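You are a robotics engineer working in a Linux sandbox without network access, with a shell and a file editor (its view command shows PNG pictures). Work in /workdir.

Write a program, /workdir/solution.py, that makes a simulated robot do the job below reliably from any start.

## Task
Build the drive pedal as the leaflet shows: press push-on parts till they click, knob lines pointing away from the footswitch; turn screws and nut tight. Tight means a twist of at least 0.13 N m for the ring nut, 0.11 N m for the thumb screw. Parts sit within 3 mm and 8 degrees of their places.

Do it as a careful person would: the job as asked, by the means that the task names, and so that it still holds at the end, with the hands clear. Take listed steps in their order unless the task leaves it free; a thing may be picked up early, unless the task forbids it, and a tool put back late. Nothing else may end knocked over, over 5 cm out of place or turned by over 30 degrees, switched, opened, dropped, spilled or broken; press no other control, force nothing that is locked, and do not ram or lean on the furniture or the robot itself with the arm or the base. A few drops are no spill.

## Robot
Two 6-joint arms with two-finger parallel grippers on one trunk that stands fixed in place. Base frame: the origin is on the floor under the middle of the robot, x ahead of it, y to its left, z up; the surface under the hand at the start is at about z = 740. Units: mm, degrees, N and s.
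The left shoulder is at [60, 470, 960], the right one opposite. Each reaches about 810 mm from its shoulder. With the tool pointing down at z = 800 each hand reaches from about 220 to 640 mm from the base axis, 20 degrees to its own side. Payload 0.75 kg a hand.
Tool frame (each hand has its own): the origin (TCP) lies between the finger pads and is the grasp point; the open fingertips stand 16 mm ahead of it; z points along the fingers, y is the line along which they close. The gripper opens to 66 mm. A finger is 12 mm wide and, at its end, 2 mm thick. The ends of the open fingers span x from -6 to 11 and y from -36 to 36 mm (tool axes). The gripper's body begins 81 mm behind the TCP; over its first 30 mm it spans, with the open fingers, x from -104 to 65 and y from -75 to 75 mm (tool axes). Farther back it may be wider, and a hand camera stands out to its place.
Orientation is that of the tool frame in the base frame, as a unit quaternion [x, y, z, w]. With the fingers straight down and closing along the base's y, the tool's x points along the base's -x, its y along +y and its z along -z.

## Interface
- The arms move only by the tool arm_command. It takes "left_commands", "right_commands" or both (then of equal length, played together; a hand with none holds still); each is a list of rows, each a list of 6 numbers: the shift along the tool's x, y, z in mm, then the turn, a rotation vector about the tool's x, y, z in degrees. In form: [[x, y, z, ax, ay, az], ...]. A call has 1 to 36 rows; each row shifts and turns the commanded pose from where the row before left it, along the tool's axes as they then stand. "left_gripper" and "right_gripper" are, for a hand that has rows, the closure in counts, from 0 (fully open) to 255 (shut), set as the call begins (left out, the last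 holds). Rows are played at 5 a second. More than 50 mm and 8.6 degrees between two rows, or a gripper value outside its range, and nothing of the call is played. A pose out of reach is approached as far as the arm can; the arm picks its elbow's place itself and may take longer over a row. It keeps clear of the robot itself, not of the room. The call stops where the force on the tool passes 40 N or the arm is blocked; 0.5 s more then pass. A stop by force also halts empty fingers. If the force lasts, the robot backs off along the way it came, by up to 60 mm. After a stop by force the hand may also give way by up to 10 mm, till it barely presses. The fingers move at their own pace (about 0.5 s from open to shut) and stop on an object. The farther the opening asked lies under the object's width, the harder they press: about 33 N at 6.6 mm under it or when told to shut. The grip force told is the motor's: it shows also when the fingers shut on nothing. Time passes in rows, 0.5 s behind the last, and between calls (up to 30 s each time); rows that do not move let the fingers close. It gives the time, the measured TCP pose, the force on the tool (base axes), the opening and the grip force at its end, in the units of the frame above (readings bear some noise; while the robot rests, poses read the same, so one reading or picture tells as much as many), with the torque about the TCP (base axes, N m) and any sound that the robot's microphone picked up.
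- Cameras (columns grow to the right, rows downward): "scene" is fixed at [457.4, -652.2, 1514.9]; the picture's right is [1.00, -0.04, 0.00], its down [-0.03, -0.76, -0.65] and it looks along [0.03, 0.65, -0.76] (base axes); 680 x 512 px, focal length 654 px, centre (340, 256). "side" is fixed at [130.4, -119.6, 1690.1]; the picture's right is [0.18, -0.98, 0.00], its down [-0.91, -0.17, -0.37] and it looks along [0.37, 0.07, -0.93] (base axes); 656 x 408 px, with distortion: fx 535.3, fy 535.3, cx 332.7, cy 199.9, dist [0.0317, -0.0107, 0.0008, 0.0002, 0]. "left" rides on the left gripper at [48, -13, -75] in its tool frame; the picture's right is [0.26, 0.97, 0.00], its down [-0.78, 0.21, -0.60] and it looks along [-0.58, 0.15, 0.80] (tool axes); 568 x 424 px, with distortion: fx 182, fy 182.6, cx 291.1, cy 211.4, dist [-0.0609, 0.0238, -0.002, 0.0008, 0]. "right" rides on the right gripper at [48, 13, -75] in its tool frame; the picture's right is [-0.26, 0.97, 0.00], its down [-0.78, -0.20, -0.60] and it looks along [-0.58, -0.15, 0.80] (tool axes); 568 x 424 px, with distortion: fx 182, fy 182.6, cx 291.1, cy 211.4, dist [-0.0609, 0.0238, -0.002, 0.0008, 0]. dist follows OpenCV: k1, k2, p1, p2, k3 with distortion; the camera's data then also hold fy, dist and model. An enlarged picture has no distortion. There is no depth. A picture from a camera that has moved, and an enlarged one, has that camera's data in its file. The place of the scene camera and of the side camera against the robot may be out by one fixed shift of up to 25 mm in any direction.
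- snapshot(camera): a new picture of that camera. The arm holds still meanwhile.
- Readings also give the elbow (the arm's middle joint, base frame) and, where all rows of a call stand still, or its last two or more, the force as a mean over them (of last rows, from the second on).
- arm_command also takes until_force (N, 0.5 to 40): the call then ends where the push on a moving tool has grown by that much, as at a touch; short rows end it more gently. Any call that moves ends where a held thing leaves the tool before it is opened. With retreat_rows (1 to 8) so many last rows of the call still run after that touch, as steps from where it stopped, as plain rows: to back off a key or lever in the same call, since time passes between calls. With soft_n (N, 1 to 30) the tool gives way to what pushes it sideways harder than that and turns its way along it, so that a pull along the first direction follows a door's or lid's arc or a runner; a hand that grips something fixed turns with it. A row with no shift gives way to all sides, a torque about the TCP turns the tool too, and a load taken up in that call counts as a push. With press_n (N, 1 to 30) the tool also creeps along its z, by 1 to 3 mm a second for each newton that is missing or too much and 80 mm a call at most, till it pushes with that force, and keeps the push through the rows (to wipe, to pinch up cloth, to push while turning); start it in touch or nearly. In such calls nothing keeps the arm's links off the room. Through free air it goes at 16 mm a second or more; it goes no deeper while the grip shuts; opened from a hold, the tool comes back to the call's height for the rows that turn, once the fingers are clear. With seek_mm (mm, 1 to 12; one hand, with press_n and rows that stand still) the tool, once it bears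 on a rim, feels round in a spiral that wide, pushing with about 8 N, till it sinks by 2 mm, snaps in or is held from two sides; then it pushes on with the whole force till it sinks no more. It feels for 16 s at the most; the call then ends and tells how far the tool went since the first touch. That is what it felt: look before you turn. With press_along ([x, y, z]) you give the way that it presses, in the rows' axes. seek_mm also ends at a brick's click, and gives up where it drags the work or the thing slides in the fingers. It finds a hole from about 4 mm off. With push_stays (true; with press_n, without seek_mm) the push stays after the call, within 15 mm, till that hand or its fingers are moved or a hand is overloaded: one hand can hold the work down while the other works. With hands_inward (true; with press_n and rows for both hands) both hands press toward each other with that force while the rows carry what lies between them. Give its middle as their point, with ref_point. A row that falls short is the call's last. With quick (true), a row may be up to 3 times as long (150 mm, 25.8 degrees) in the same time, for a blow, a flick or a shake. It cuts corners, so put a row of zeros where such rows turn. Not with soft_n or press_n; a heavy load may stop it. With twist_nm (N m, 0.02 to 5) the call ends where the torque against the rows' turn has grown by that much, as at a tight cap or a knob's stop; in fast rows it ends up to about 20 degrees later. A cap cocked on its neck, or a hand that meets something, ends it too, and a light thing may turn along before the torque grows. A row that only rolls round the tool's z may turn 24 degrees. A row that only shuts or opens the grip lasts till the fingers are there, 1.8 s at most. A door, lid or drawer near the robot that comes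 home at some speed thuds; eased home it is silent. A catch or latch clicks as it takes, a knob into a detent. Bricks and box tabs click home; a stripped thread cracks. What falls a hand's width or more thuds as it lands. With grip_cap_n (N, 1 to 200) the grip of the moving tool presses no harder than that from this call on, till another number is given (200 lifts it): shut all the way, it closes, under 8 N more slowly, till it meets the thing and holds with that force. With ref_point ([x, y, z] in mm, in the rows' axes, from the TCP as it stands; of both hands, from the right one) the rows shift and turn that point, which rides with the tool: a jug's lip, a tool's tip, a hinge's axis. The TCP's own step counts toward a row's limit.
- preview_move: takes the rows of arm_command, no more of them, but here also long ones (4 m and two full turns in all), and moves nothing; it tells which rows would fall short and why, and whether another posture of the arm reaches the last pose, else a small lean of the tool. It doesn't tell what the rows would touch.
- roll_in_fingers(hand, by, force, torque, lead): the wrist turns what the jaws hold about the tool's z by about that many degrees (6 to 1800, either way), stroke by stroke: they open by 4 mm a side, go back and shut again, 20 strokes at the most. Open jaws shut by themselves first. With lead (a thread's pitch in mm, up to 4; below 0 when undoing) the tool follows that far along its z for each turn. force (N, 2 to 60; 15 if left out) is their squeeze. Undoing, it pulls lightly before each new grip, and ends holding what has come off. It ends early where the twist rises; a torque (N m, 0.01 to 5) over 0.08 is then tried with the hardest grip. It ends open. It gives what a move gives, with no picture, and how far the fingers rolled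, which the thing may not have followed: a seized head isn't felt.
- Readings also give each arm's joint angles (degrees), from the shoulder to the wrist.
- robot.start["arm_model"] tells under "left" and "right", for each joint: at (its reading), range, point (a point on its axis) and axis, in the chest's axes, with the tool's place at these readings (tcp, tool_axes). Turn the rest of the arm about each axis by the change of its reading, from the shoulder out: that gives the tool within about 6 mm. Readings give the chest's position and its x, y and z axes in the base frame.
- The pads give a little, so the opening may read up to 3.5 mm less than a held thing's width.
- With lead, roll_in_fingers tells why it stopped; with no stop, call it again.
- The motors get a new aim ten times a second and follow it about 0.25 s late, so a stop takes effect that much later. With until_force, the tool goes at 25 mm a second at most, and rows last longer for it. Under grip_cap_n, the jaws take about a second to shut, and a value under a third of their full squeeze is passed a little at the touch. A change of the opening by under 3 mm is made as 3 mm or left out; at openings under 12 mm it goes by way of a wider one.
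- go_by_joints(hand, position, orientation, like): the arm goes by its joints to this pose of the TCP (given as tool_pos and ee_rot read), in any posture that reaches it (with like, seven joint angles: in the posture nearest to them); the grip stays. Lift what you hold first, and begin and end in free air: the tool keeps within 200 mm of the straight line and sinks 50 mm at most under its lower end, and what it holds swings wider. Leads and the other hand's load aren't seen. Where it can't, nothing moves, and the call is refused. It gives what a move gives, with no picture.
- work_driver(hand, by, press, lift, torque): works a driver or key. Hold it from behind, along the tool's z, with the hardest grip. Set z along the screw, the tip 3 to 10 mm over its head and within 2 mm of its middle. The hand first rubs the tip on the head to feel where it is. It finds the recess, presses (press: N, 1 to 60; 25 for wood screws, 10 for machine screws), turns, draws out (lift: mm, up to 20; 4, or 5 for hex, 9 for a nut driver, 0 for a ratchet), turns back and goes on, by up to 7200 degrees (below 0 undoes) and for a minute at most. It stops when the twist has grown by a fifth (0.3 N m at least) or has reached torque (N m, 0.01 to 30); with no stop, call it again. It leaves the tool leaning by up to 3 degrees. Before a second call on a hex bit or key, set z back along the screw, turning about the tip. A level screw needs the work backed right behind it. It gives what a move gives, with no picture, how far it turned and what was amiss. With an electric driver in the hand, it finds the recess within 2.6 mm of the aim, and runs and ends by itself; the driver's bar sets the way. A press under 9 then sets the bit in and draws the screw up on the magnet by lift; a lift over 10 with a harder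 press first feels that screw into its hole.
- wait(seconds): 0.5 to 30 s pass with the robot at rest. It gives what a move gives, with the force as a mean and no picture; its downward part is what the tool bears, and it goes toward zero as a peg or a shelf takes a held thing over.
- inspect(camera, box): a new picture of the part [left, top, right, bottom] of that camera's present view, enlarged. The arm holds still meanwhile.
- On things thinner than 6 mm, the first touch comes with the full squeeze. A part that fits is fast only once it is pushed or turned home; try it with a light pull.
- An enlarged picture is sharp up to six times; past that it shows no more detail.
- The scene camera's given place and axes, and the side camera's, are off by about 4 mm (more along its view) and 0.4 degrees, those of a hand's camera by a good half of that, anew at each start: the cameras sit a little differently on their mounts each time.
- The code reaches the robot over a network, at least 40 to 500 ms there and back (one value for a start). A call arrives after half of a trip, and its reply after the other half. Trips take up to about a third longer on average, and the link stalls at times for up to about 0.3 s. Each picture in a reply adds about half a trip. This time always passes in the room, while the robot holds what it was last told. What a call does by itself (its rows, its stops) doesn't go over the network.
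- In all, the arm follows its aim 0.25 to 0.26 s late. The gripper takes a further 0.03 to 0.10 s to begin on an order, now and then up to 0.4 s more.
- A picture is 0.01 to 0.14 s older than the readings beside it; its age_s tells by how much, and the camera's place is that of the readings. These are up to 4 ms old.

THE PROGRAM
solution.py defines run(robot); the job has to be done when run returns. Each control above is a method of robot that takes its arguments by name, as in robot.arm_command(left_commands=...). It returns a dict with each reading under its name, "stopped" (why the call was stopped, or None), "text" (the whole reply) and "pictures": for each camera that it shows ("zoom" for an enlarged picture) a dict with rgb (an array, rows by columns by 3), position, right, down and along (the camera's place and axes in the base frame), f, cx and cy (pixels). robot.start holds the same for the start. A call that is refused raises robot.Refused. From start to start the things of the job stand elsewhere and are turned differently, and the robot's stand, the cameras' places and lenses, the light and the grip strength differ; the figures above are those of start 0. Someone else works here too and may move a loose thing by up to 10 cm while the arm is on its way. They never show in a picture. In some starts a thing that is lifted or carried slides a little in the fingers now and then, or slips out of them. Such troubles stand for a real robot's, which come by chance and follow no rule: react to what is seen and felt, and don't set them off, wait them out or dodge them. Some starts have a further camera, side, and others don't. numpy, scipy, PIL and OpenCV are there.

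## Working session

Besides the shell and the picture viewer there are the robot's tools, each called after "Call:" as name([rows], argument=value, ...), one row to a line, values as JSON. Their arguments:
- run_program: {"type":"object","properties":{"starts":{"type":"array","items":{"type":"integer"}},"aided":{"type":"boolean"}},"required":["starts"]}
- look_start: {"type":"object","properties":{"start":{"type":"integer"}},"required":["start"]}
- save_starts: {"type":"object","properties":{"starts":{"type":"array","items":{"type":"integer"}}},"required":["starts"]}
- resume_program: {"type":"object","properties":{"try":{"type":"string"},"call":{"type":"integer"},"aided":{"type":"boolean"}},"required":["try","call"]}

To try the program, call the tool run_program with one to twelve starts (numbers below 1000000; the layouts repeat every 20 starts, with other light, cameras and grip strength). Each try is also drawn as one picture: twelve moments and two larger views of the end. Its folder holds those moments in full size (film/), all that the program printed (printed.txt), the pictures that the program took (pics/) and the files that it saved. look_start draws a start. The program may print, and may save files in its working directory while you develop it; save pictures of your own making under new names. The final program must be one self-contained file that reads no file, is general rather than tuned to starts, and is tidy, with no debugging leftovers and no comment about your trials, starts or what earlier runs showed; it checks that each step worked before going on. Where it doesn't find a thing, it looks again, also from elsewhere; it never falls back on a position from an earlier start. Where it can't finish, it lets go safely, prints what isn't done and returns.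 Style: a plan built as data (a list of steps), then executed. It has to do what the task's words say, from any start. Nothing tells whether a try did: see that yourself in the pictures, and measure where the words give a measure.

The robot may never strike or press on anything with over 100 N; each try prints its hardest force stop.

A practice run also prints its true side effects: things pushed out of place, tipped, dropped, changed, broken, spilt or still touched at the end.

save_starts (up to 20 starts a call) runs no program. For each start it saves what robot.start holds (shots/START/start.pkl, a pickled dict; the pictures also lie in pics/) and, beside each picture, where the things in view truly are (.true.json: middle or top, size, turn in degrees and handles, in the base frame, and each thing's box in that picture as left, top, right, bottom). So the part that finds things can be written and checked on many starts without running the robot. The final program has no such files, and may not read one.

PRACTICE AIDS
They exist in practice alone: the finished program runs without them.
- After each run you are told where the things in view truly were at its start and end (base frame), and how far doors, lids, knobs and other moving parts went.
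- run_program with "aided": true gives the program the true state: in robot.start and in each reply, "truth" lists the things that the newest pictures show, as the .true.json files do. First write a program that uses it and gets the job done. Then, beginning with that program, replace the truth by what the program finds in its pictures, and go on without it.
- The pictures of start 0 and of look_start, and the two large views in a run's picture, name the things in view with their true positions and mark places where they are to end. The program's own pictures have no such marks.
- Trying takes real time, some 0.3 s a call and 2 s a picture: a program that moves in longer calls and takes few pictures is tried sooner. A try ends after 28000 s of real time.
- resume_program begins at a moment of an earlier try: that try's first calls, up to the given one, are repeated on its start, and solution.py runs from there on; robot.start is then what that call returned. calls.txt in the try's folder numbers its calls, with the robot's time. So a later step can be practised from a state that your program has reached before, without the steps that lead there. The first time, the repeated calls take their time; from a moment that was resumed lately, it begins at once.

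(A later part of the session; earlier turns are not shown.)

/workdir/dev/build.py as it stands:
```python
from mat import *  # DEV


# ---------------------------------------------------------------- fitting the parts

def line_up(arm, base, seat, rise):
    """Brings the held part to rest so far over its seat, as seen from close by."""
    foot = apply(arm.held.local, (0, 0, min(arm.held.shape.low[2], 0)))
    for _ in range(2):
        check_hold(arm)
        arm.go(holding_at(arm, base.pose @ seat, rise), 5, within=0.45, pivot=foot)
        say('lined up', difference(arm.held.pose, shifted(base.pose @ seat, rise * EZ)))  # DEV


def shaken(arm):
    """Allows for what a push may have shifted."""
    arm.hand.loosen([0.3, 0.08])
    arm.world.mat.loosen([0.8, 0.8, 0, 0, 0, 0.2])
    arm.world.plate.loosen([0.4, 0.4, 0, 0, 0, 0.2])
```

```bash
cd /workdir && wc -l dev/*.py && cat solution.py && cat dev/arm.py
```

```text
   264 dev/arm.py
    36 dev/arm0.py
    19 dev/build.py
    62 dev/devlog.py
    18 dev/dv.py
   236 dev/find.py
   111 dev/geom.py
   262 dev/grasp.py
    49 dev/kin.py
    21 dev/lab.py
   116 dev/mat.py
   143 dev/models.py
   157 dev/motion.py
     7 dev/off.py
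   264 dev/search.py
   171 dev/shape.py
   205 dev/vis.py
   137 dev/world.py
  2278 total
import sys; sys.path.insert(0,'/workdir/dev')
import build as M, devlog
from build import *
def run(robot):
    w=devlog.load('/workdir/runs/031_start0/board.state',devlog.Counted(robot),vars(M))
    base=parts_of(w,'board')[0]; shaken(w.arms[1]); base.attach(w.plate,frame((15,0,13)),[.3,.3,.2,.2,.2,.3])
    for name,seat in (('yellow capacitor',frame((-26,-18,7))),('transistor',frame((-1,18,7)))):
        part,move=fetch(parts_of(w,name)[1 if name=='transistor' else 0],[base.pose@seat])
        arm=move.arm; seat=inverse(base.pose)@move.end; seat[:3,3]=(-26,-18,7) if name[0]=='y' else (-1,18,7)
        travel(arm,holding_at(arm,base.pose@seat,19))
        line_up(arm,base,seat,6.5)
        devlog.save(w,'over_'+name[:3],vars(M))
        goal=holding_at(arm,base.pose@seat,0)
        for f in (1,4,8,12,16,20):
            sh=arm.press(goal,-f*EZ)
            say('short',f,sh,difference(part.pose,base.pose@seat),devlog.force(arm))
            if f==4 and sh>3.5: break
        shaken(arm)
        check_hold(arm)
        say('down',difference(part.pose,base.pose@seat))
        arm.relax()
        let_go(arm,move.grip.width+2*move.last_play)
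        shaken(arm)
        observe(w,look_at(arm,part),part)
        say('end',difference(part.pose,base.pose@seat))
        part.put(base,part.pose,[.3,.3]); part.fitted=True
        devlog.save(w,name[:3],vars(M))
from world import *  # DEV


# ---------------------------------------------------------------- the arms

SHOULDERS = {'left': np.array([60.0, 470, 960]), 'right': np.array([60.0, -470, 960])}
UPPER_ARM, FOREARM, WRIST_TO_TOOL = np.array([59.55, 0, 300]), 300.0, 199.7
TIP = frame((3.4, 0, 15))
LOWEST, HIGHEST = np.array([-165, -95, 24, -165, 16, -166.0]), np.array([165, 66, 165, 165, 120, 166.0])
SAG = np.array([0, 0.0029, 0.0015, 0.0027, 0.0027, 0])
STICKING = np.array([0.12, 0.45, 0.28, 0.08, 0.08, 0.08])
STIFFNESS = np.array([43, 265, 227, 78, 37, 10.4]) * 1000 * DEG
PACE = np.array([1.6, 1.6, 1.4, 0.9, 1, 0.7])
SLACK = np.array([0.2, 0.05])
FULL_OPENING = 66.0


class Trouble(Exception):
    """A step did not go as it should."""


def chain(shoulder, q):
    """A point and the axis of each joint, and the pose of the fingertips."""
    upper = rz(q[0]) @ ry(q[1])
    fore = upper @ ry(q[2] - 90)
    twisted = fore @ rx(q[3])
    tool = twisted @ ry(q[4]) @ rx(q[5]) @ ry(90)
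    elbow = shoulder + upper @ UPPER_ARM
    wrist = elbow + FOREARM * fore[:, 0]
    points = np.array([shoulder, shoulder, elbow, wrist, wrist, wrist])
    axes = np.array([EZ, upper[:, 1], upper[:, 1], fore[:, 0], twisted[:, 1], tool[:, 2]])
    return points, axes, frame(wrist + WRIST_TO_TOOL * tool[:, 2], tool) @ TIP


def jacobian(points, axes, pivot):
    return np.vstack([np.cross(axes, pivot - points).T * DEG, axes.T])


def postures(shoulder, poses):
    """The joint angles for fingertip poses; not a number where they are too far."""
    tools = np.asarray(poses) @ inverse(TIP)
    wrist = tools[..., :3, 3] - WRIST_TO_TOOL * tools[..., :3, 2] - shoulder
    waist, out, up = np.arctan2(wrist[..., 1], wrist[..., 0]), np.hypot(wrist[..., 0], wrist[..., 1]), wrist[..., 2]
    span, upper, crook = np.hypot(out, up), norm(UPPER_ARM), math.atan2(UPPER_ARM[0], UPPER_ARM[2])
    with np.errstate(invalid='ignore'):
        lift = np.arctan2(out, up) - np.arccos((upper ** 2 + span ** 2 - FOREARM ** 2) / (2 * upper * span)) - crook
        elbow = np.pi - np.arccos((upper ** 2 + FOREARM ** 2 - span ** 2) / (2 * upper * FOREARM)) + crook
    pitch = lift + elbow - np.pi / 2
    ahead = np.stack([np.cos(waist) * np.cos(pitch), np.sin(waist) * np.cos(pitch), -np.sin(pitch)], -1)
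    aside = np.stack([-np.sin(waist), np.cos(waist), 0 * waist], -1)
    w = np.stack([ahead, aside, np.cross(ahead, aside)], -2) @ tools[..., :3, :3] @ ry(-90)
    return np.stack([waist, lift, elbow, np.arctan2(w[..., 1, 0], -w[..., 2, 0]), np.arccos(w[..., 0, 0].clip(-1, 1)),
                     np.arctan2(w[..., 0, 1], w[..., 0, 2])], -1) / DEG


def leeway(q):
    """How many degrees these postures keep from the nearest limit."""
    return np.nan_to_num(np.minimum(q - LOWEST, HIGHEST - q).min(-1), nan=-90)


def between(start, end, share):
    return nudged(start, difference(end, start) * share)


def eased(length, stride):
    """The shares of a way for rows that start and end gently."""
    count = int(math.ceil(1.4 * length / stride + 0.01))
    even = np.arange(1, count + 1) / count
    return even - 0.7 * np.sin(2 * np.pi * even) / (2 * np.pi)


class Joints(Body):
    """The fingertips' pose by the motors' readings; its six numbers are the joints' zero errors."""

    def __init__(self, world, side):
        super().__init__(world, side + ' arm', None, np.eye(4), [1.5])
        self.shoulder, self.reading, self.zero = SHOULDERS[side], np.zeros(6), np.zeros(6)

    def slopes(self, pivot):
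        slopes = np.zeros((6, len(self.world.cover)))
        slopes[:, self.index] = jacobian(self.points, self.axes, pivot)
        return slopes

    def correct(self, step):
        self.zero = self.zero + step
        self.points, self.axes, self.local = chain(self.shoulder, self.reading + self.zero)


class Arm:
    """One arm with its gripper and camera. Its joints are soft and stick, so it steers them by their readings."""

    def __init__(self, robot, world, side):
        self.robot, self.world, self.side, self.shoulder = robot, world, side, SHOULDERS[side]
        self.signs = np.array([1, 1, 1, 1, 1, 1] if side == 'right' else [-1, 1, 1, -1, 1, -1])
        self.joints = Joints(world, side)
        self.hand = Body(world, side + ' hand', self.joints, np.eye(4), SLACK, palm_shape())
        self.fingers = [Body(world, side + ' finger', self.hand, np.eye(4), [0], finger_shape(k)) for k in (-1, 1)]
        self.gap, self.aim, self.trim, self.held = -1.0, None, np.zeros((3, 6)), None
        self.astray, self.pressing = True, False
        self.read(robot.start)
        self.lens = robot.start['pictures'][side]
        self.camera = Body(world, side + ' camera', self.hand, inverse(self.hand.pose) @ camera_pose(self.lens), [2.5, 0.25])

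    @property
    def q(self):
        return self.joints.reading

    @property
    def pose(self):
        return self.hand.pose

    def read(self, reply):
        """Takes the joint angles from a reply, sharpened by the tool's pose in it."""
        q = np.delete(reply[self.side + '_joint angles'], 2) * self.signs
        told = frame(reply[self.side + '_tool_pos'], Rotation.from_quat(reply[self.side + '_ee_rot']).as_matrix()) @ TIP
        points, axes, pose = chain(self.shoulder, q)
        slopes = jacobian(points, axes, pose[:3, 3])
        q = q + np.linalg.solve(slopes.T @ slopes + 2.5 * np.eye(6), slopes.T @ difference(told, pose))
        self.world.fade(self.hand, math.exp(-norm(q - self.q) / 40), SLACK)
        self.joints.reading = q
        self.joints.correct(np.zeros(6))
        if abs(reply[self.side + '_finger_gap'] - self.gap) > 0.25:
            self.gap = reply[self.side + '_finger_gap']
            for finger, k in zip(self.fingers, (-1, 1)):
                finger.attach(self.hand, frame((0, k * self.gap / 2, 0)), [0.03, 0.15, 0.03, 0.05, 0.05, 0.05])

    def postures(self, poses):
        """The readings at which the fingertips truly have these poses."""
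        return postures(self.shoulder, np.asarray(poses) @ inverse(self.hand.local)) - self.joints.zero

    def pose_at(self, q):
        return chain(self.shoulder, q + self.joints.zero)[2] @ self.hand.local

    def aim_for(self, q, ways=np.zeros(6, int), force=np.zeros(3)):
        """The aim that brings the joints to q from these sides, against their weight, friction and a force."""
        points, axes, pose = chain(self.shoulder, q)
        weight = np.cross(points[5] + 95 * axes[5] - points, -EZ)
        load = (axes * np.cross(pose[:3, 3] - points, force)).sum(1) / STIFFNESS - SAG * (axes * weight).sum(1)
        friction = STICKING + [0, 0.55 * abs(load[1]), 0, 0, 0, 0]
        return q + load + friction * ways + self.trim[ways, np.arange(6)]

    def aims_along(self, path, force=np.zeros(3)):
        """The aims that lead through the postures and then leave the joints free of strain."""
        steps = np.diff([self.q, *path], axis=0)
        ways = np.where(np.abs(steps) > 0.002, np.sign(steps), 0).astype(int)
        aims = [self.aim_for(q, way, force) for q, way in zip([self.q, *path], [ways[0], *ways])]
        return aims + [aims[-1]] * 2, ways[-1]

    def rows(self, aims):
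        """The rows of arm_command that lead through the aims."""
        rows, last = [], chain(self.shoulder, self.aim)[2] @ inverse(TIP)
        for aim in aims:
            start, end = last, chain(self.shoulder, aim)[2] @ inverse(TIP)
            step = difference(end, start)
            count = int(max(norm(step[:3]) / 49, norm(step[3:]) / 8.4)) + 1
            for k in range(1, count + 1):
                pose = between(start, end, k / count)
                row, last = inverse(last) @ pose, pose
                rows.append([float(value) for value in (*row[:3, 3], *turn_vector(row[:3, :3]))])
        self.aim, self.pressing = aims[-1], False
        return rows

    def play(self, aims, opening=None, **options):
        play({self: aims}, {self: opening}, **options)

    def anchor(self, q):
        """Goes by the joints to a posture, after which the aim is known again."""
        aim = self.aim_for(q)
        tool = chain(self.shoulder, aim)[2] @ inverse(TIP)
        self.world.hear(self.robot.go_by_joints(
            hand=self.side, position=tool[:3, 3].tolist(), orientation=Rotation.from_matrix(tool[:3, :3]).as_quat().tolist(),
            like=np.insert(aim * self.signs, 2, 0).tolist()))
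        self.aim, self.astray = aim, False

    def follow(self, path, opening=None, learn=True):
        aims, ways = self.aims_along(path)
        self.play(aims + [self.aim_for(path[-1])], opening)
        if learn:
            miss = np.clip(path[-1] - self.q, -0.4, 0.4) * np.abs(ways)
            self.trim[ways, np.arange(6)] += 0.5 * miss
            self.trim[0] = (self.trim[1] + self.trim[-1]) / 2

    def straight(self, goal, stride=15.0, start=None):
        """The postures along the straight way of the fingertips."""
        start = self.pose if start is None else start
        step = difference(goal, start)
        path = self.postures([between(start, goal, share) for share in eased(max(norm(step[:3]), 3 * norm(step[3:])), stride)])
        if not leeway(path).min() > -6:
            raise Trouble('the way is out of reach')
        return list(path)

    def settle(self, goal, within=0.3, pivot=None, tries=6):
        """Corrects with as few joints as will do, till the pivot (or the fingertips) is within so many mm."""
        for _ in range(tries):
            error = difference(goal, self.pose)
            point = self.pose[:3, 3] if pivot is None else apply(self.pose, pivot)
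            error[:3] += np.cross(error[3:] * DEG, point - self.pose[:3, 3])
            scale = np.array([1, 1, 0.6, 0.25, 0.25, 0.25])
            print('   settle', error.round(2)) if self.world.verbose > 1 else None  # DEV
            if norm(error * scale) < within:
                return True
            slopes = jacobian(self.joints.points, self.joints.axes, point) * scale[:, None]
            best = (np.inf, None)
            for used in itertools.product((0, 1), repeat=6):
                part = slopes * used
                step = np.linalg.solve(part.T @ part + 1e-3 * np.eye(6), part.T @ (error * scale))
                cost = norm(error * scale - part @ step) ** 2 + np.dot(used, [0.06, 0.1, 0.06, 0.01, 0.01, 0.005])
                best = min(best, (cost, tuple(step)))
            self.follow([self.q + best[1]])
        return False

    def go(self, goal, stride=15.0, within=None, opening=None, pivot=None):
        self.follow(self.straight(goal, stride), opening)
        if within:
            self.settle(goal, within, pivot)

    def press(self, goal, force, stride=3.0):
        """Goes to the goal and leans on what is in the way with this force; gives how far it stays short of the goal."""
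        before, end = self.postures([shifted(goal, -unit(force)), goal])
        ways = np.where(np.abs(end - before) > 0.01, np.sign(end - before), 0).astype(int)
        aims = [self.aim] if self.pressing else [self.aim_for(q, ways) for q in (self.q, *self.straight(goal, stride))]
        last = self.aim_for(end, ways, force)
        self.play(aims + list(np.linspace(aims[-1], last, int(np.abs((last - aims[-1]) * PACE).max() / 0.8) + 2)[1:]) + [last] * 2)
        self.pressing = True
        return (goal[:3, 3] - self.pose[:3, 3]) @ unit(force)

    def relax(self):
        """Takes the strain off the joints where they are."""
        end = self.aim_for(self.q)
        self.play(list(np.linspace(self.aim, end, int(np.abs((end - self.aim) * PACE).max() / 2) + 3)[1:]))

    def grip(self, opening, **options):
        """Sets the fingers and gives the gap that they come to."""
        self.play([self.aim] * 3, opening, **options)
        return self.gap

    def look(self, point, radius):
        """An enlarged picture of the surroundings of a point."""
        lens, local = self.lens, apply(inverse(self.camera.pose), point)
        matrix = np.array([[lens['f'], 0, lens['cx']], [0, lens.get('fy', lens['f']), lens['cy']], [0, 0, 1]])
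        middle = cv2.projectPoints(local[None], np.zeros(3), np.zeros(3), matrix, np.array(lens.get('dist', np.zeros(5))))[0]
        size = np.array(lens['rgb'].shape[1::-1])
        half = size / 2 * np.clip(2 * radius * lens['f'] / max(local[2], 20) / size[1], 1 / 6, 0.9)
        middle = np.clip(middle.ravel(), half + 1, size - half - 1)
        reply = self.robot.inspect(camera=self.side, box=np.r_[middle - half, middle + half].tolist())
        view = View(reply['pictures']['zoom'], self.camera)
        return view


def play(aims, openings={}, **options):
    """Plays aims on one arm or both together."""
    rows = {arm: arm.rows(aims[arm]) for arm in aims}
    count, any_arm = max(map(len, rows.values())), next(iter(aims))
    for first in range(0, count, 36):
        orders = dict(options)
        for arm in rows:
            orders[arm.side + '_commands'] = (rows[arm] + [[0.0] * 6] * (count - len(rows[arm])))[first:first + 36]
            if openings.get(arm) is not None:
                orders[arm.side + '_gripper'] = int(np.clip(round(255 * (1 - openings[arm] / FULL_OPENING)), 0, 255))
        reply = any_arm.world.hear(any_arm.robot.arm_command(**orders))
        if reply['stopped']:
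            for arm in rows:
                arm.aim, arm.astray = arm.aim_for(arm.q), True
            raise Trouble(f"the arm was stopped ({reply['stopped']})")
```

```bash
cd /workdir && cat dev/geom.py dev/world.py dev/motion.py
```

```text
import collections
import contextlib
import functools
import itertools
import math

import cv2
import numpy as np
from scipy.linalg import block_diag
from scipy.spatial import ConvexHull
from scipy.spatial.transform import Rotation

# ---------------------------------------------------------------- geometry (mm, degrees)

DEG = np.pi / 180
EX, EY, EZ = np.eye(3)


def turn(vector):
    return cv2.Rodrigues(np.asarray(vector, float) * DEG)[0]


def turn_vector(rotation):
    return Rotation.from_matrix(rotation).as_rotvec() / DEG


def rx(angle):
    c, s = math.cos(angle * DEG), math.sin(angle * DEG)
    return np.array([[1, 0, 0], [0, c, -s], [0, s, c]])


def ry(angle):
    c, s = math.cos(angle * DEG), math.sin(angle * DEG)
    return np.array([[c, 0, s], [0, 1, 0], [-s, 0, c]])


def rz(angle):
    c, s = math.cos(angle * DEG), math.sin(angle * DEG)
    return np.array([[c, -s, 0], [s, c, 0], [0, 0, 1]])


def frame(position=(0, 0, 0), rotation=None):
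    pose = np.eye(4)
    pose[:3, 3] = position
    if rotation is not None:
        pose[:3, :3] = rotation
    return pose


def inverse(pose):
    return frame(-pose[:3, :3].T @ pose[:3, 3], pose[:3, :3].T)


def apply(pose, points):
    return np.asarray(points, float) @ pose[:3, :3].T + pose[:3, 3]


def shifted(pose, shift):
    return frame(pose[:3, 3] + shift, pose[:3, :3])


def nudged(pose, step, pivot=None):
    """The pose after a shift and a turn about the pivot (or its own origin), both in the outer axes."""
    pivot, rotation = pose[:3, 3] if pivot is None else pivot, turn(step[3:])
    return frame(pivot + step[:3] + rotation @ (pose[:3, 3] - pivot), rotation @ pose[:3, :3])


def difference(pose, other):
    return np.r_[pose[:3, 3] - other[:3, 3], turn_vector(pose[:3, :3] @ other[:3, :3].T)]


def norm(vector):
    return float(np.linalg.norm(vector))


def unit(vector):
    return np.asarray(vector, float) / (np.linalg.norm(vector, axis=-1, keepdims=True) + 1e-12)


def wrap(angle, period=360):
    return (angle + period / 2) % period - period / 2


def heading(vector):
    return np.arctan2(vector[1], vector[0]) / DEG


def along(angle):
    return np.array([np.cos(angle * DEG), np.sin(angle * DEG), 0])


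def angle_between(a, b):
    return np.arccos(np.clip(unit(a) @ unit(b), -1, 1)) / DEG


def aligning(a, b):
    """The shortest rotation that takes direction a to direction b."""
    axis = np.cross(a, b)
    if norm(axis) < 1e-9:
        axis = np.cross(a, [0.3, 0.5, 0.8])
    return turn(unit(axis) * angle_between(a, b))


def sphere(count):
    """Directions spread evenly over the sphere."""
    z, angle = 1 - (2 * np.arange(count) + 1) / count, np.arange(count) * 2.39996323
    return np.c_[np.sqrt(1 - z * z) * np.cos(angle), np.sqrt(1 - z * z) * np.sin(angle), z]


def grid(*axes):
    return np.stack(np.meshgrid(*axes, indexing='ij'), -1).reshape(-1, len(axes))
from vis import *  # DEV
from devlog import note, say  # DEV


# ---------------------------------------------------------------- what is known of the poses

class Body:
    """A frame that rides on its parent. Its place there is six numbers of the world's estimate."""

    def __init__(self, world, name, parent, local, doubt, shape=None):
        self.world, self.name, self.shape = world, name, shape
        self.index = slice(len(world.cover), len(world.cover) + 6)
        world.cover = np.pad(world.cover, (0, 6))
        world.bodies.append(self)
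        self.known, self.misses = True, 0
        self.attach(parent, local, doubt)

    def attach(self, parent, local, doubt):
        """Sets the place anew, with standard errors along and about the parent's axes."""
        self.parent, self.local = parent, np.array(local, float)
        self.world.cover[self.index] = self.world.cover[:, self.index] = 0
        self.loosen(doubt)

    def put(self, parent, pose, doubt):
        self.attach(parent, pose if parent is None else inverse(parent.pose) @ pose, doubt)

    def loosen(self, doubt):
        self.world.cover[self.index, self.index] += np.diag(np.square(np.repeat(doubt, 6 // len(doubt))))

    @property
    def pose(self):
        return self.local if self.parent is None else self.parent.pose @ self.local

    @property
    def middle(self):
        return apply(self.pose, self.shape.middle)

    def slopes(self, pivot):
        """The body's shift at the pivot and its turn, for each number of the estimate."""
        if self.parent is None:
            slopes, axes = np.zeros((6, len(self.world.cover))), np.eye(3)
        else:
            slopes, axes = self.parent.slopes(pivot), self.parent.pose[:3, :3]
        swing = np.cross(axes.T, pivot - self.pose[:3, 3]).T * DEG
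        slopes[:, self.index] = np.block([[axes, swing], [np.zeros((3, 3)), axes]])
        return slopes

    def correct(self, step):
        self.local = nudged(self.local, step)


def blur_floor(outline, ray):
    """The covariance below which one picture cannot tell the pose of a thing with this outline."""
    size = math.sqrt((outline ** 2).sum(1).mean())
    return block_diag(0.08 ** 2 * np.eye(3) + np.outer(ray, ray) * (0.12 / size) ** 2, (0.03 + 4 / size) ** 2 * np.eye(3))


class World:
    """All poses, the arms' errors and the cameras' mounts, as one Gaussian estimate."""

    def __init__(self):
        self.cover, self.bodies, self.arms, self.parts = np.zeros((0, 0)), [], [], []
        self.sounds = []
        self.room = Body(self, 'room', None, np.eye(4), [0], room_shape())
        self.verbose, self.views, self.last = 1, [], ''  # DEV

    def hear(self, reply):
        self.sounds += [reply['sound']] if reply.get('sound') else []
        for arm in self.arms:
            arm.read(reply)
        return reply

    def fade(self, body, keep, doubt):
        """Lets a small error that changes with the posture become partly unknown again."""
        body.local = nudged(np.eye(4), keep * difference(body.local, np.eye(4)))
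        self.cover[body.index] *= keep
        self.cover[:, body.index] *= keep
        body.loosen(doubt * math.sqrt(1 - keep * keep))

    def solids(self, *but):
        return [body for body in self.bodies if body.shape is not None and body.known and body not in but]

    def veils(self, view, *but):
        """What may hide an edge in this view; the fingers with a margin, but not the camera's own mount."""
        return [(body.shape, inverse(body.pose), 0.6 if body.shape.hulls else -0.15) for body in self.solids(self.room, *but)
                if body.shape.clearance(apply(inverse(body.pose), view.eye[None]), 12.0) >= 12]

    def doubt(self, body, other, pivot):
        """The covariance of one body's shift and turn against another."""
        slopes = body.slopes(pivot) - other.slopes(pivot)
        return slopes @ self.cover @ slopes.T

    def learn(self, slopes, cover, step, learnt):
        """Takes in that the motion with these slopes and this covariance was found to be the step."""
        gain = self.cover @ slopes.T
        change = gain @ np.linalg.solve(cover, step)
        self.cover = self.cover - gain @ learnt @ np.linalg.solve(np.eye(len(step)) + cover @ learnt, gain.T)
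        self.cover = (self.cover + self.cover.T) / 2
        for body in self.bodies:
            body.correct(change[body.index])
        for arm in self.arms:
            arm.joints.loosen([0.04 * norm(change[arm.joints.index])])

    def sighted(self, view, bodies):
        """For those of the bodies that the view shows: what a fit needs, their slopes and their least doubt."""
        found = {}
        for body in bodies:
            veils = self.veils(view, body)
            points = view.outline(body.shape, body.pose, veils)[0]
            if len(points) >= 20:
                pivot = points.mean(0)
                found[body] = ((body.shape, body.pose, pivot, veils), body.slopes(pivot) - view.camera.slopes(pivot),
                               blur_floor(points - pivot, pivot - view.eye), len(points))
        return found

    def trial(self, view, sighted):
        """Fits the bodies together: how well each matched, and what would be learnt."""
        items, slopes, floors, _ = zip(*sighted.values())
        rows = np.vstack(slopes)
        cover = rows @ self.cover @ rows.T + block_diag(*floors)
        step, learnt, matched = fit_outlines(view, items, cover)
        surprise = step @ np.linalg.solve(cover, step)
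        self.last = ' '.join(f'{b.name}:{m:.2f}/{norm(s[:3]):.1f}' for b, m, s in zip(sighted, matched, step.reshape(-1, 6))) + f' chi {surprise:.0f}'  # DEV
        return matched * (0.5 if surprise > 40 + 12 * len(items) else 1), (rows, cover, step, learnt)

    def fit(self, view, bodies, least=0.4):
        """Corrects the estimate by the bodies' edges in the view; tells for those in sight how well they matched."""
        sighted, shares = self.sighted(view, bodies), {}
        while sighted:
            matched, lesson = self.trial(view, sighted)
            shares.update(zip(sighted, matched))
            if matched.min() >= least:
                self.learn(*lesson)
                view.pose = view.camera.pose
                break
            del sighted[list(sighted)[matched.argmin()]]
        return shares
from arm import *  # DEV


# ---------------------------------------------------------------- moving among the things

CRUISE = 840.0
SIGHT = unit((-0.17, 0, 1))
STANCES = np.array([rz(way) @ ry(180 - lean) @ rz(roll + way) for lean in (0, 15, 30, 45, 60)
                    for way in range(0, 360, 30 if lean else 360) for roll in range(0, 360, 30)])


@functools.cache
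def finger_skin():
    points = []
    for depth in np.r_[np.arange(0, 24, 1.5), np.arange(24, 97, 4)]:
        corners = finger_corners(min(depth, 68), 1) + 0.02 * depth * np.array([(-1, 0, 0), (1, 0, 0), (1, 1, 0), (-1, 1, 0)])
        corners[:, 2] = -depth
        for a, b in zip(corners, np.roll(corners, 1, 0)):
            points += list(np.linspace(a, b, int(norm(b - a) / (1.5 + depth / 15)) + 1, endpoint=False))
    return np.array(points)


@functools.cache
def skin_of(shape, spacing, grow=0.0):
    return shape.skin(spacing, grow)


def hand_skin(arm, gap, loaded=True):
    """Points on the fingers, the palm and what the hand holds, in the hand's frame."""
    finger = finger_skin() + EY * gap / 2
    points = [finger, finger * (1, -1, 1), skin_of(arm.hand.shape, 11, 4)]
    if loaded and arm.held:
        points.append(apply(arm.held.local, skin_of(arm.held.shape, 3)))
    return np.vstack(points)


def clearance(world, points, but=(), limit=8.0):
    """How far these points keep from all that is known."""
    low, high = points.min(0), points.max(0)
    for body in world.solids(*but):
        if norm(np.maximum(np.maximum(low - body.middle, body.middle - high), 0)) < body.shape.reach + limit:
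            limit = body.shape.clearance(apply(inverse(body.pose), points), limit)
    return limit


def hand_clearance(arm, pose, gap, but=(), loaded=True, limit=8.0):
    own = (arm.hand, *arm.fingers, arm.held)
    return clearance(arm.world, apply(pose, hand_skin(arm, gap, loaded)), (*own, *but), limit)


def sweep(start, end):
    return [start + (end - start) * share for share in eased(np.abs((end - start) * PACE).max(), 8.0)]


def hoisted(arm, q, skin, inward=0.0):
    """The posture with the hand raised as far as it must be to pass over the things."""
    pose = arm.pose_at(q)
    lack = max(CRUISE - apply(pose, skin)[:, 2].min(), 0)
    for back in np.arange(inward, inward + 60, 3) if lack or inward else ():
        raised = arm.postures(shifted(pose, lack * EZ + back * unit((arm.shoulder - pose[:3, 3]) * (1, 1, 0))))
        if raised[2] > LOWEST[2] - 6:
            return q + wrap(raised - q)
    return q


def ways_to(arm, goal, gap):
    """Ways to the goal as three legs of postures: direct, then over the things, then also nearer to the shoulder."""
    end, skin = arm.postures(goal), hand_skin(arm, gap)
    yield [], sweep(arm.q, end), []
    for inward in (0, 50, 110):
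        with contextlib.suppress(Trouble):
            up, over = hoisted(arm, arm.q, skin), hoisted(arm, end, skin)
            stops = [up, hoisted(arm, up, skin, inward), hoisted(arm, over, skin, inward), over]
            across = [hoisted(arm, q, skin) for a, b in zip(stops, stops[1:]) for q in sweep(a, b)]
            yield arm.straight(arm.pose_at(up), 25), across, arm.straight(goal, 18, arm.pose_at(over))


def travel(arm, goal, opening=None, within=None):
    """Takes the hand to the goal by the first way that is free."""
    if not leeway(arm.postures(goal)) > -4:
        raise Trouble('a place is out of reach')
    if arm.astray:
        arm.go(shifted(arm.pose, 30 * EZ), 8)
        arm.anchor(arm.q)
    gap, best = max(arm.gap, opening or 0), (-np.inf, None)
    for up, across, down in ways_to(arm, goal, gap):
        stops = np.array([*([arm.q] + up)[-1:], *across])
        probes = np.vstack([stops[-1], *np.linspace(stops[:-1], stops[1:], 3, endpoint=False)])
        room = min(hand_clearance(arm, arm.pose_at(q), gap, limit=12) for q in probes)
        if room > best[0] + 1:
            best = room, up + across + down
        if room >= 11:
            break
    if best[0] < 1:
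        raise Trouble('there is no free way')
    arm.follow(best[1] or [arm.q], opening)
    if within:
        arm.settle(goal, within)


def rest_pose(arm):
    return frame(arm.shoulder * (1, 0.93, 0) + (270, 0, 900), ry(180))


def retire(arm):
    if norm(arm.pose[:3, 3] - rest_pose(arm)[:3, 3]) > 25:
        travel(arm, rest_pose(arm))


def effort(arm, q):
    """How unwelcome postures are: far from the present one, near a limit or near full stretch."""
    return (np.abs((q - arm.q) * PACE).max(-1) / 100 + np.maximum(10 - leeway(q), 0) / 5
            + np.maximum(45 - q[..., 2], 0) / 15)


def viewpoint(arm, point, distance, way=-EZ, unlike=(), but=(), size=6.0):
    """A hand pose whose camera sees the point freely, about along the given way and not along the unlike ones."""
    rays = STANCES @ SIGHT
    marks = point + size * np.array([(0, 0, 0), (1, 0, 0), (-1, 0, 0), (0, 1, 0), (0, -1, 0)])
    others = arm.world.solids(arm.world.room, arm.hand, *arm.fingers, arm.held, *but)
    choices = []
    for stretch in (1, 1.25, 1.6):
        poses = np.tile(np.eye(4), (len(STANCES), 1, 1))
        poses[:, :3, :3] = STANCES
        poses[:, :3, 3] = point - stretch * distance * rays - STANCES @ arm.camera.local[:3, 3]
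        q = arm.postures(poses)
        cost = effort(arm, q) + np.arccos((rays @ unit(way)).clip(-1, 1)) / DEG / 15 + 5 * (stretch - 1)
        for other in unlike:
            cost += np.maximum(35 - np.arccos((rays @ unit(other)).clip(-1, 1)) / DEG, 0) / 4
        choices += [(cost[k], poses[k]) for k in np.flatnonzero((leeway(q) > 2) & (poses[:, 2, 3] > MAT_TOP + 38))]
    best = (np.inf, None)
    for cost, pose in sorted(choices, key=lambda choice: choice[0])[:150]:
        if cost < best[0] and hand_clearance(arm, pose, arm.gap, limit=17) >= 16:
            eye, hidden = apply(pose, arm.camera.local[:3, 3]), np.zeros(len(marks), bool)
            for body in others:
                back = inverse(body.pose)
                hidden |= body.shape.hides(apply(back, marks), apply(back, eye))
            if cost + 6 * hidden.mean() < best[0]:
                best = cost + 6 * hidden.mean(), pose
    return best


def behold(arms, point, distance, radius, **wishes):
    """Brings the handiest camera to the point and takes a picture."""
    choices = [(*viewpoint(arm, point, distance, **wishes), arm) for arm in arms]
    _, pose, arm = min(choices, key=lambda choice: choice[0] + (norm(choice[2].pose[:3, 3] - rest_pose(choice[2])[:3, 3]) < 25))
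    if pose is None:
        raise Trouble('a place cannot be looked at')
    make_room(arm)
    travel(arm, pose)
    return arm.look(point, radius)


def make_room(arm):
    for other in arm.world.arms:
        if other is not arm:
            retire(other)
```

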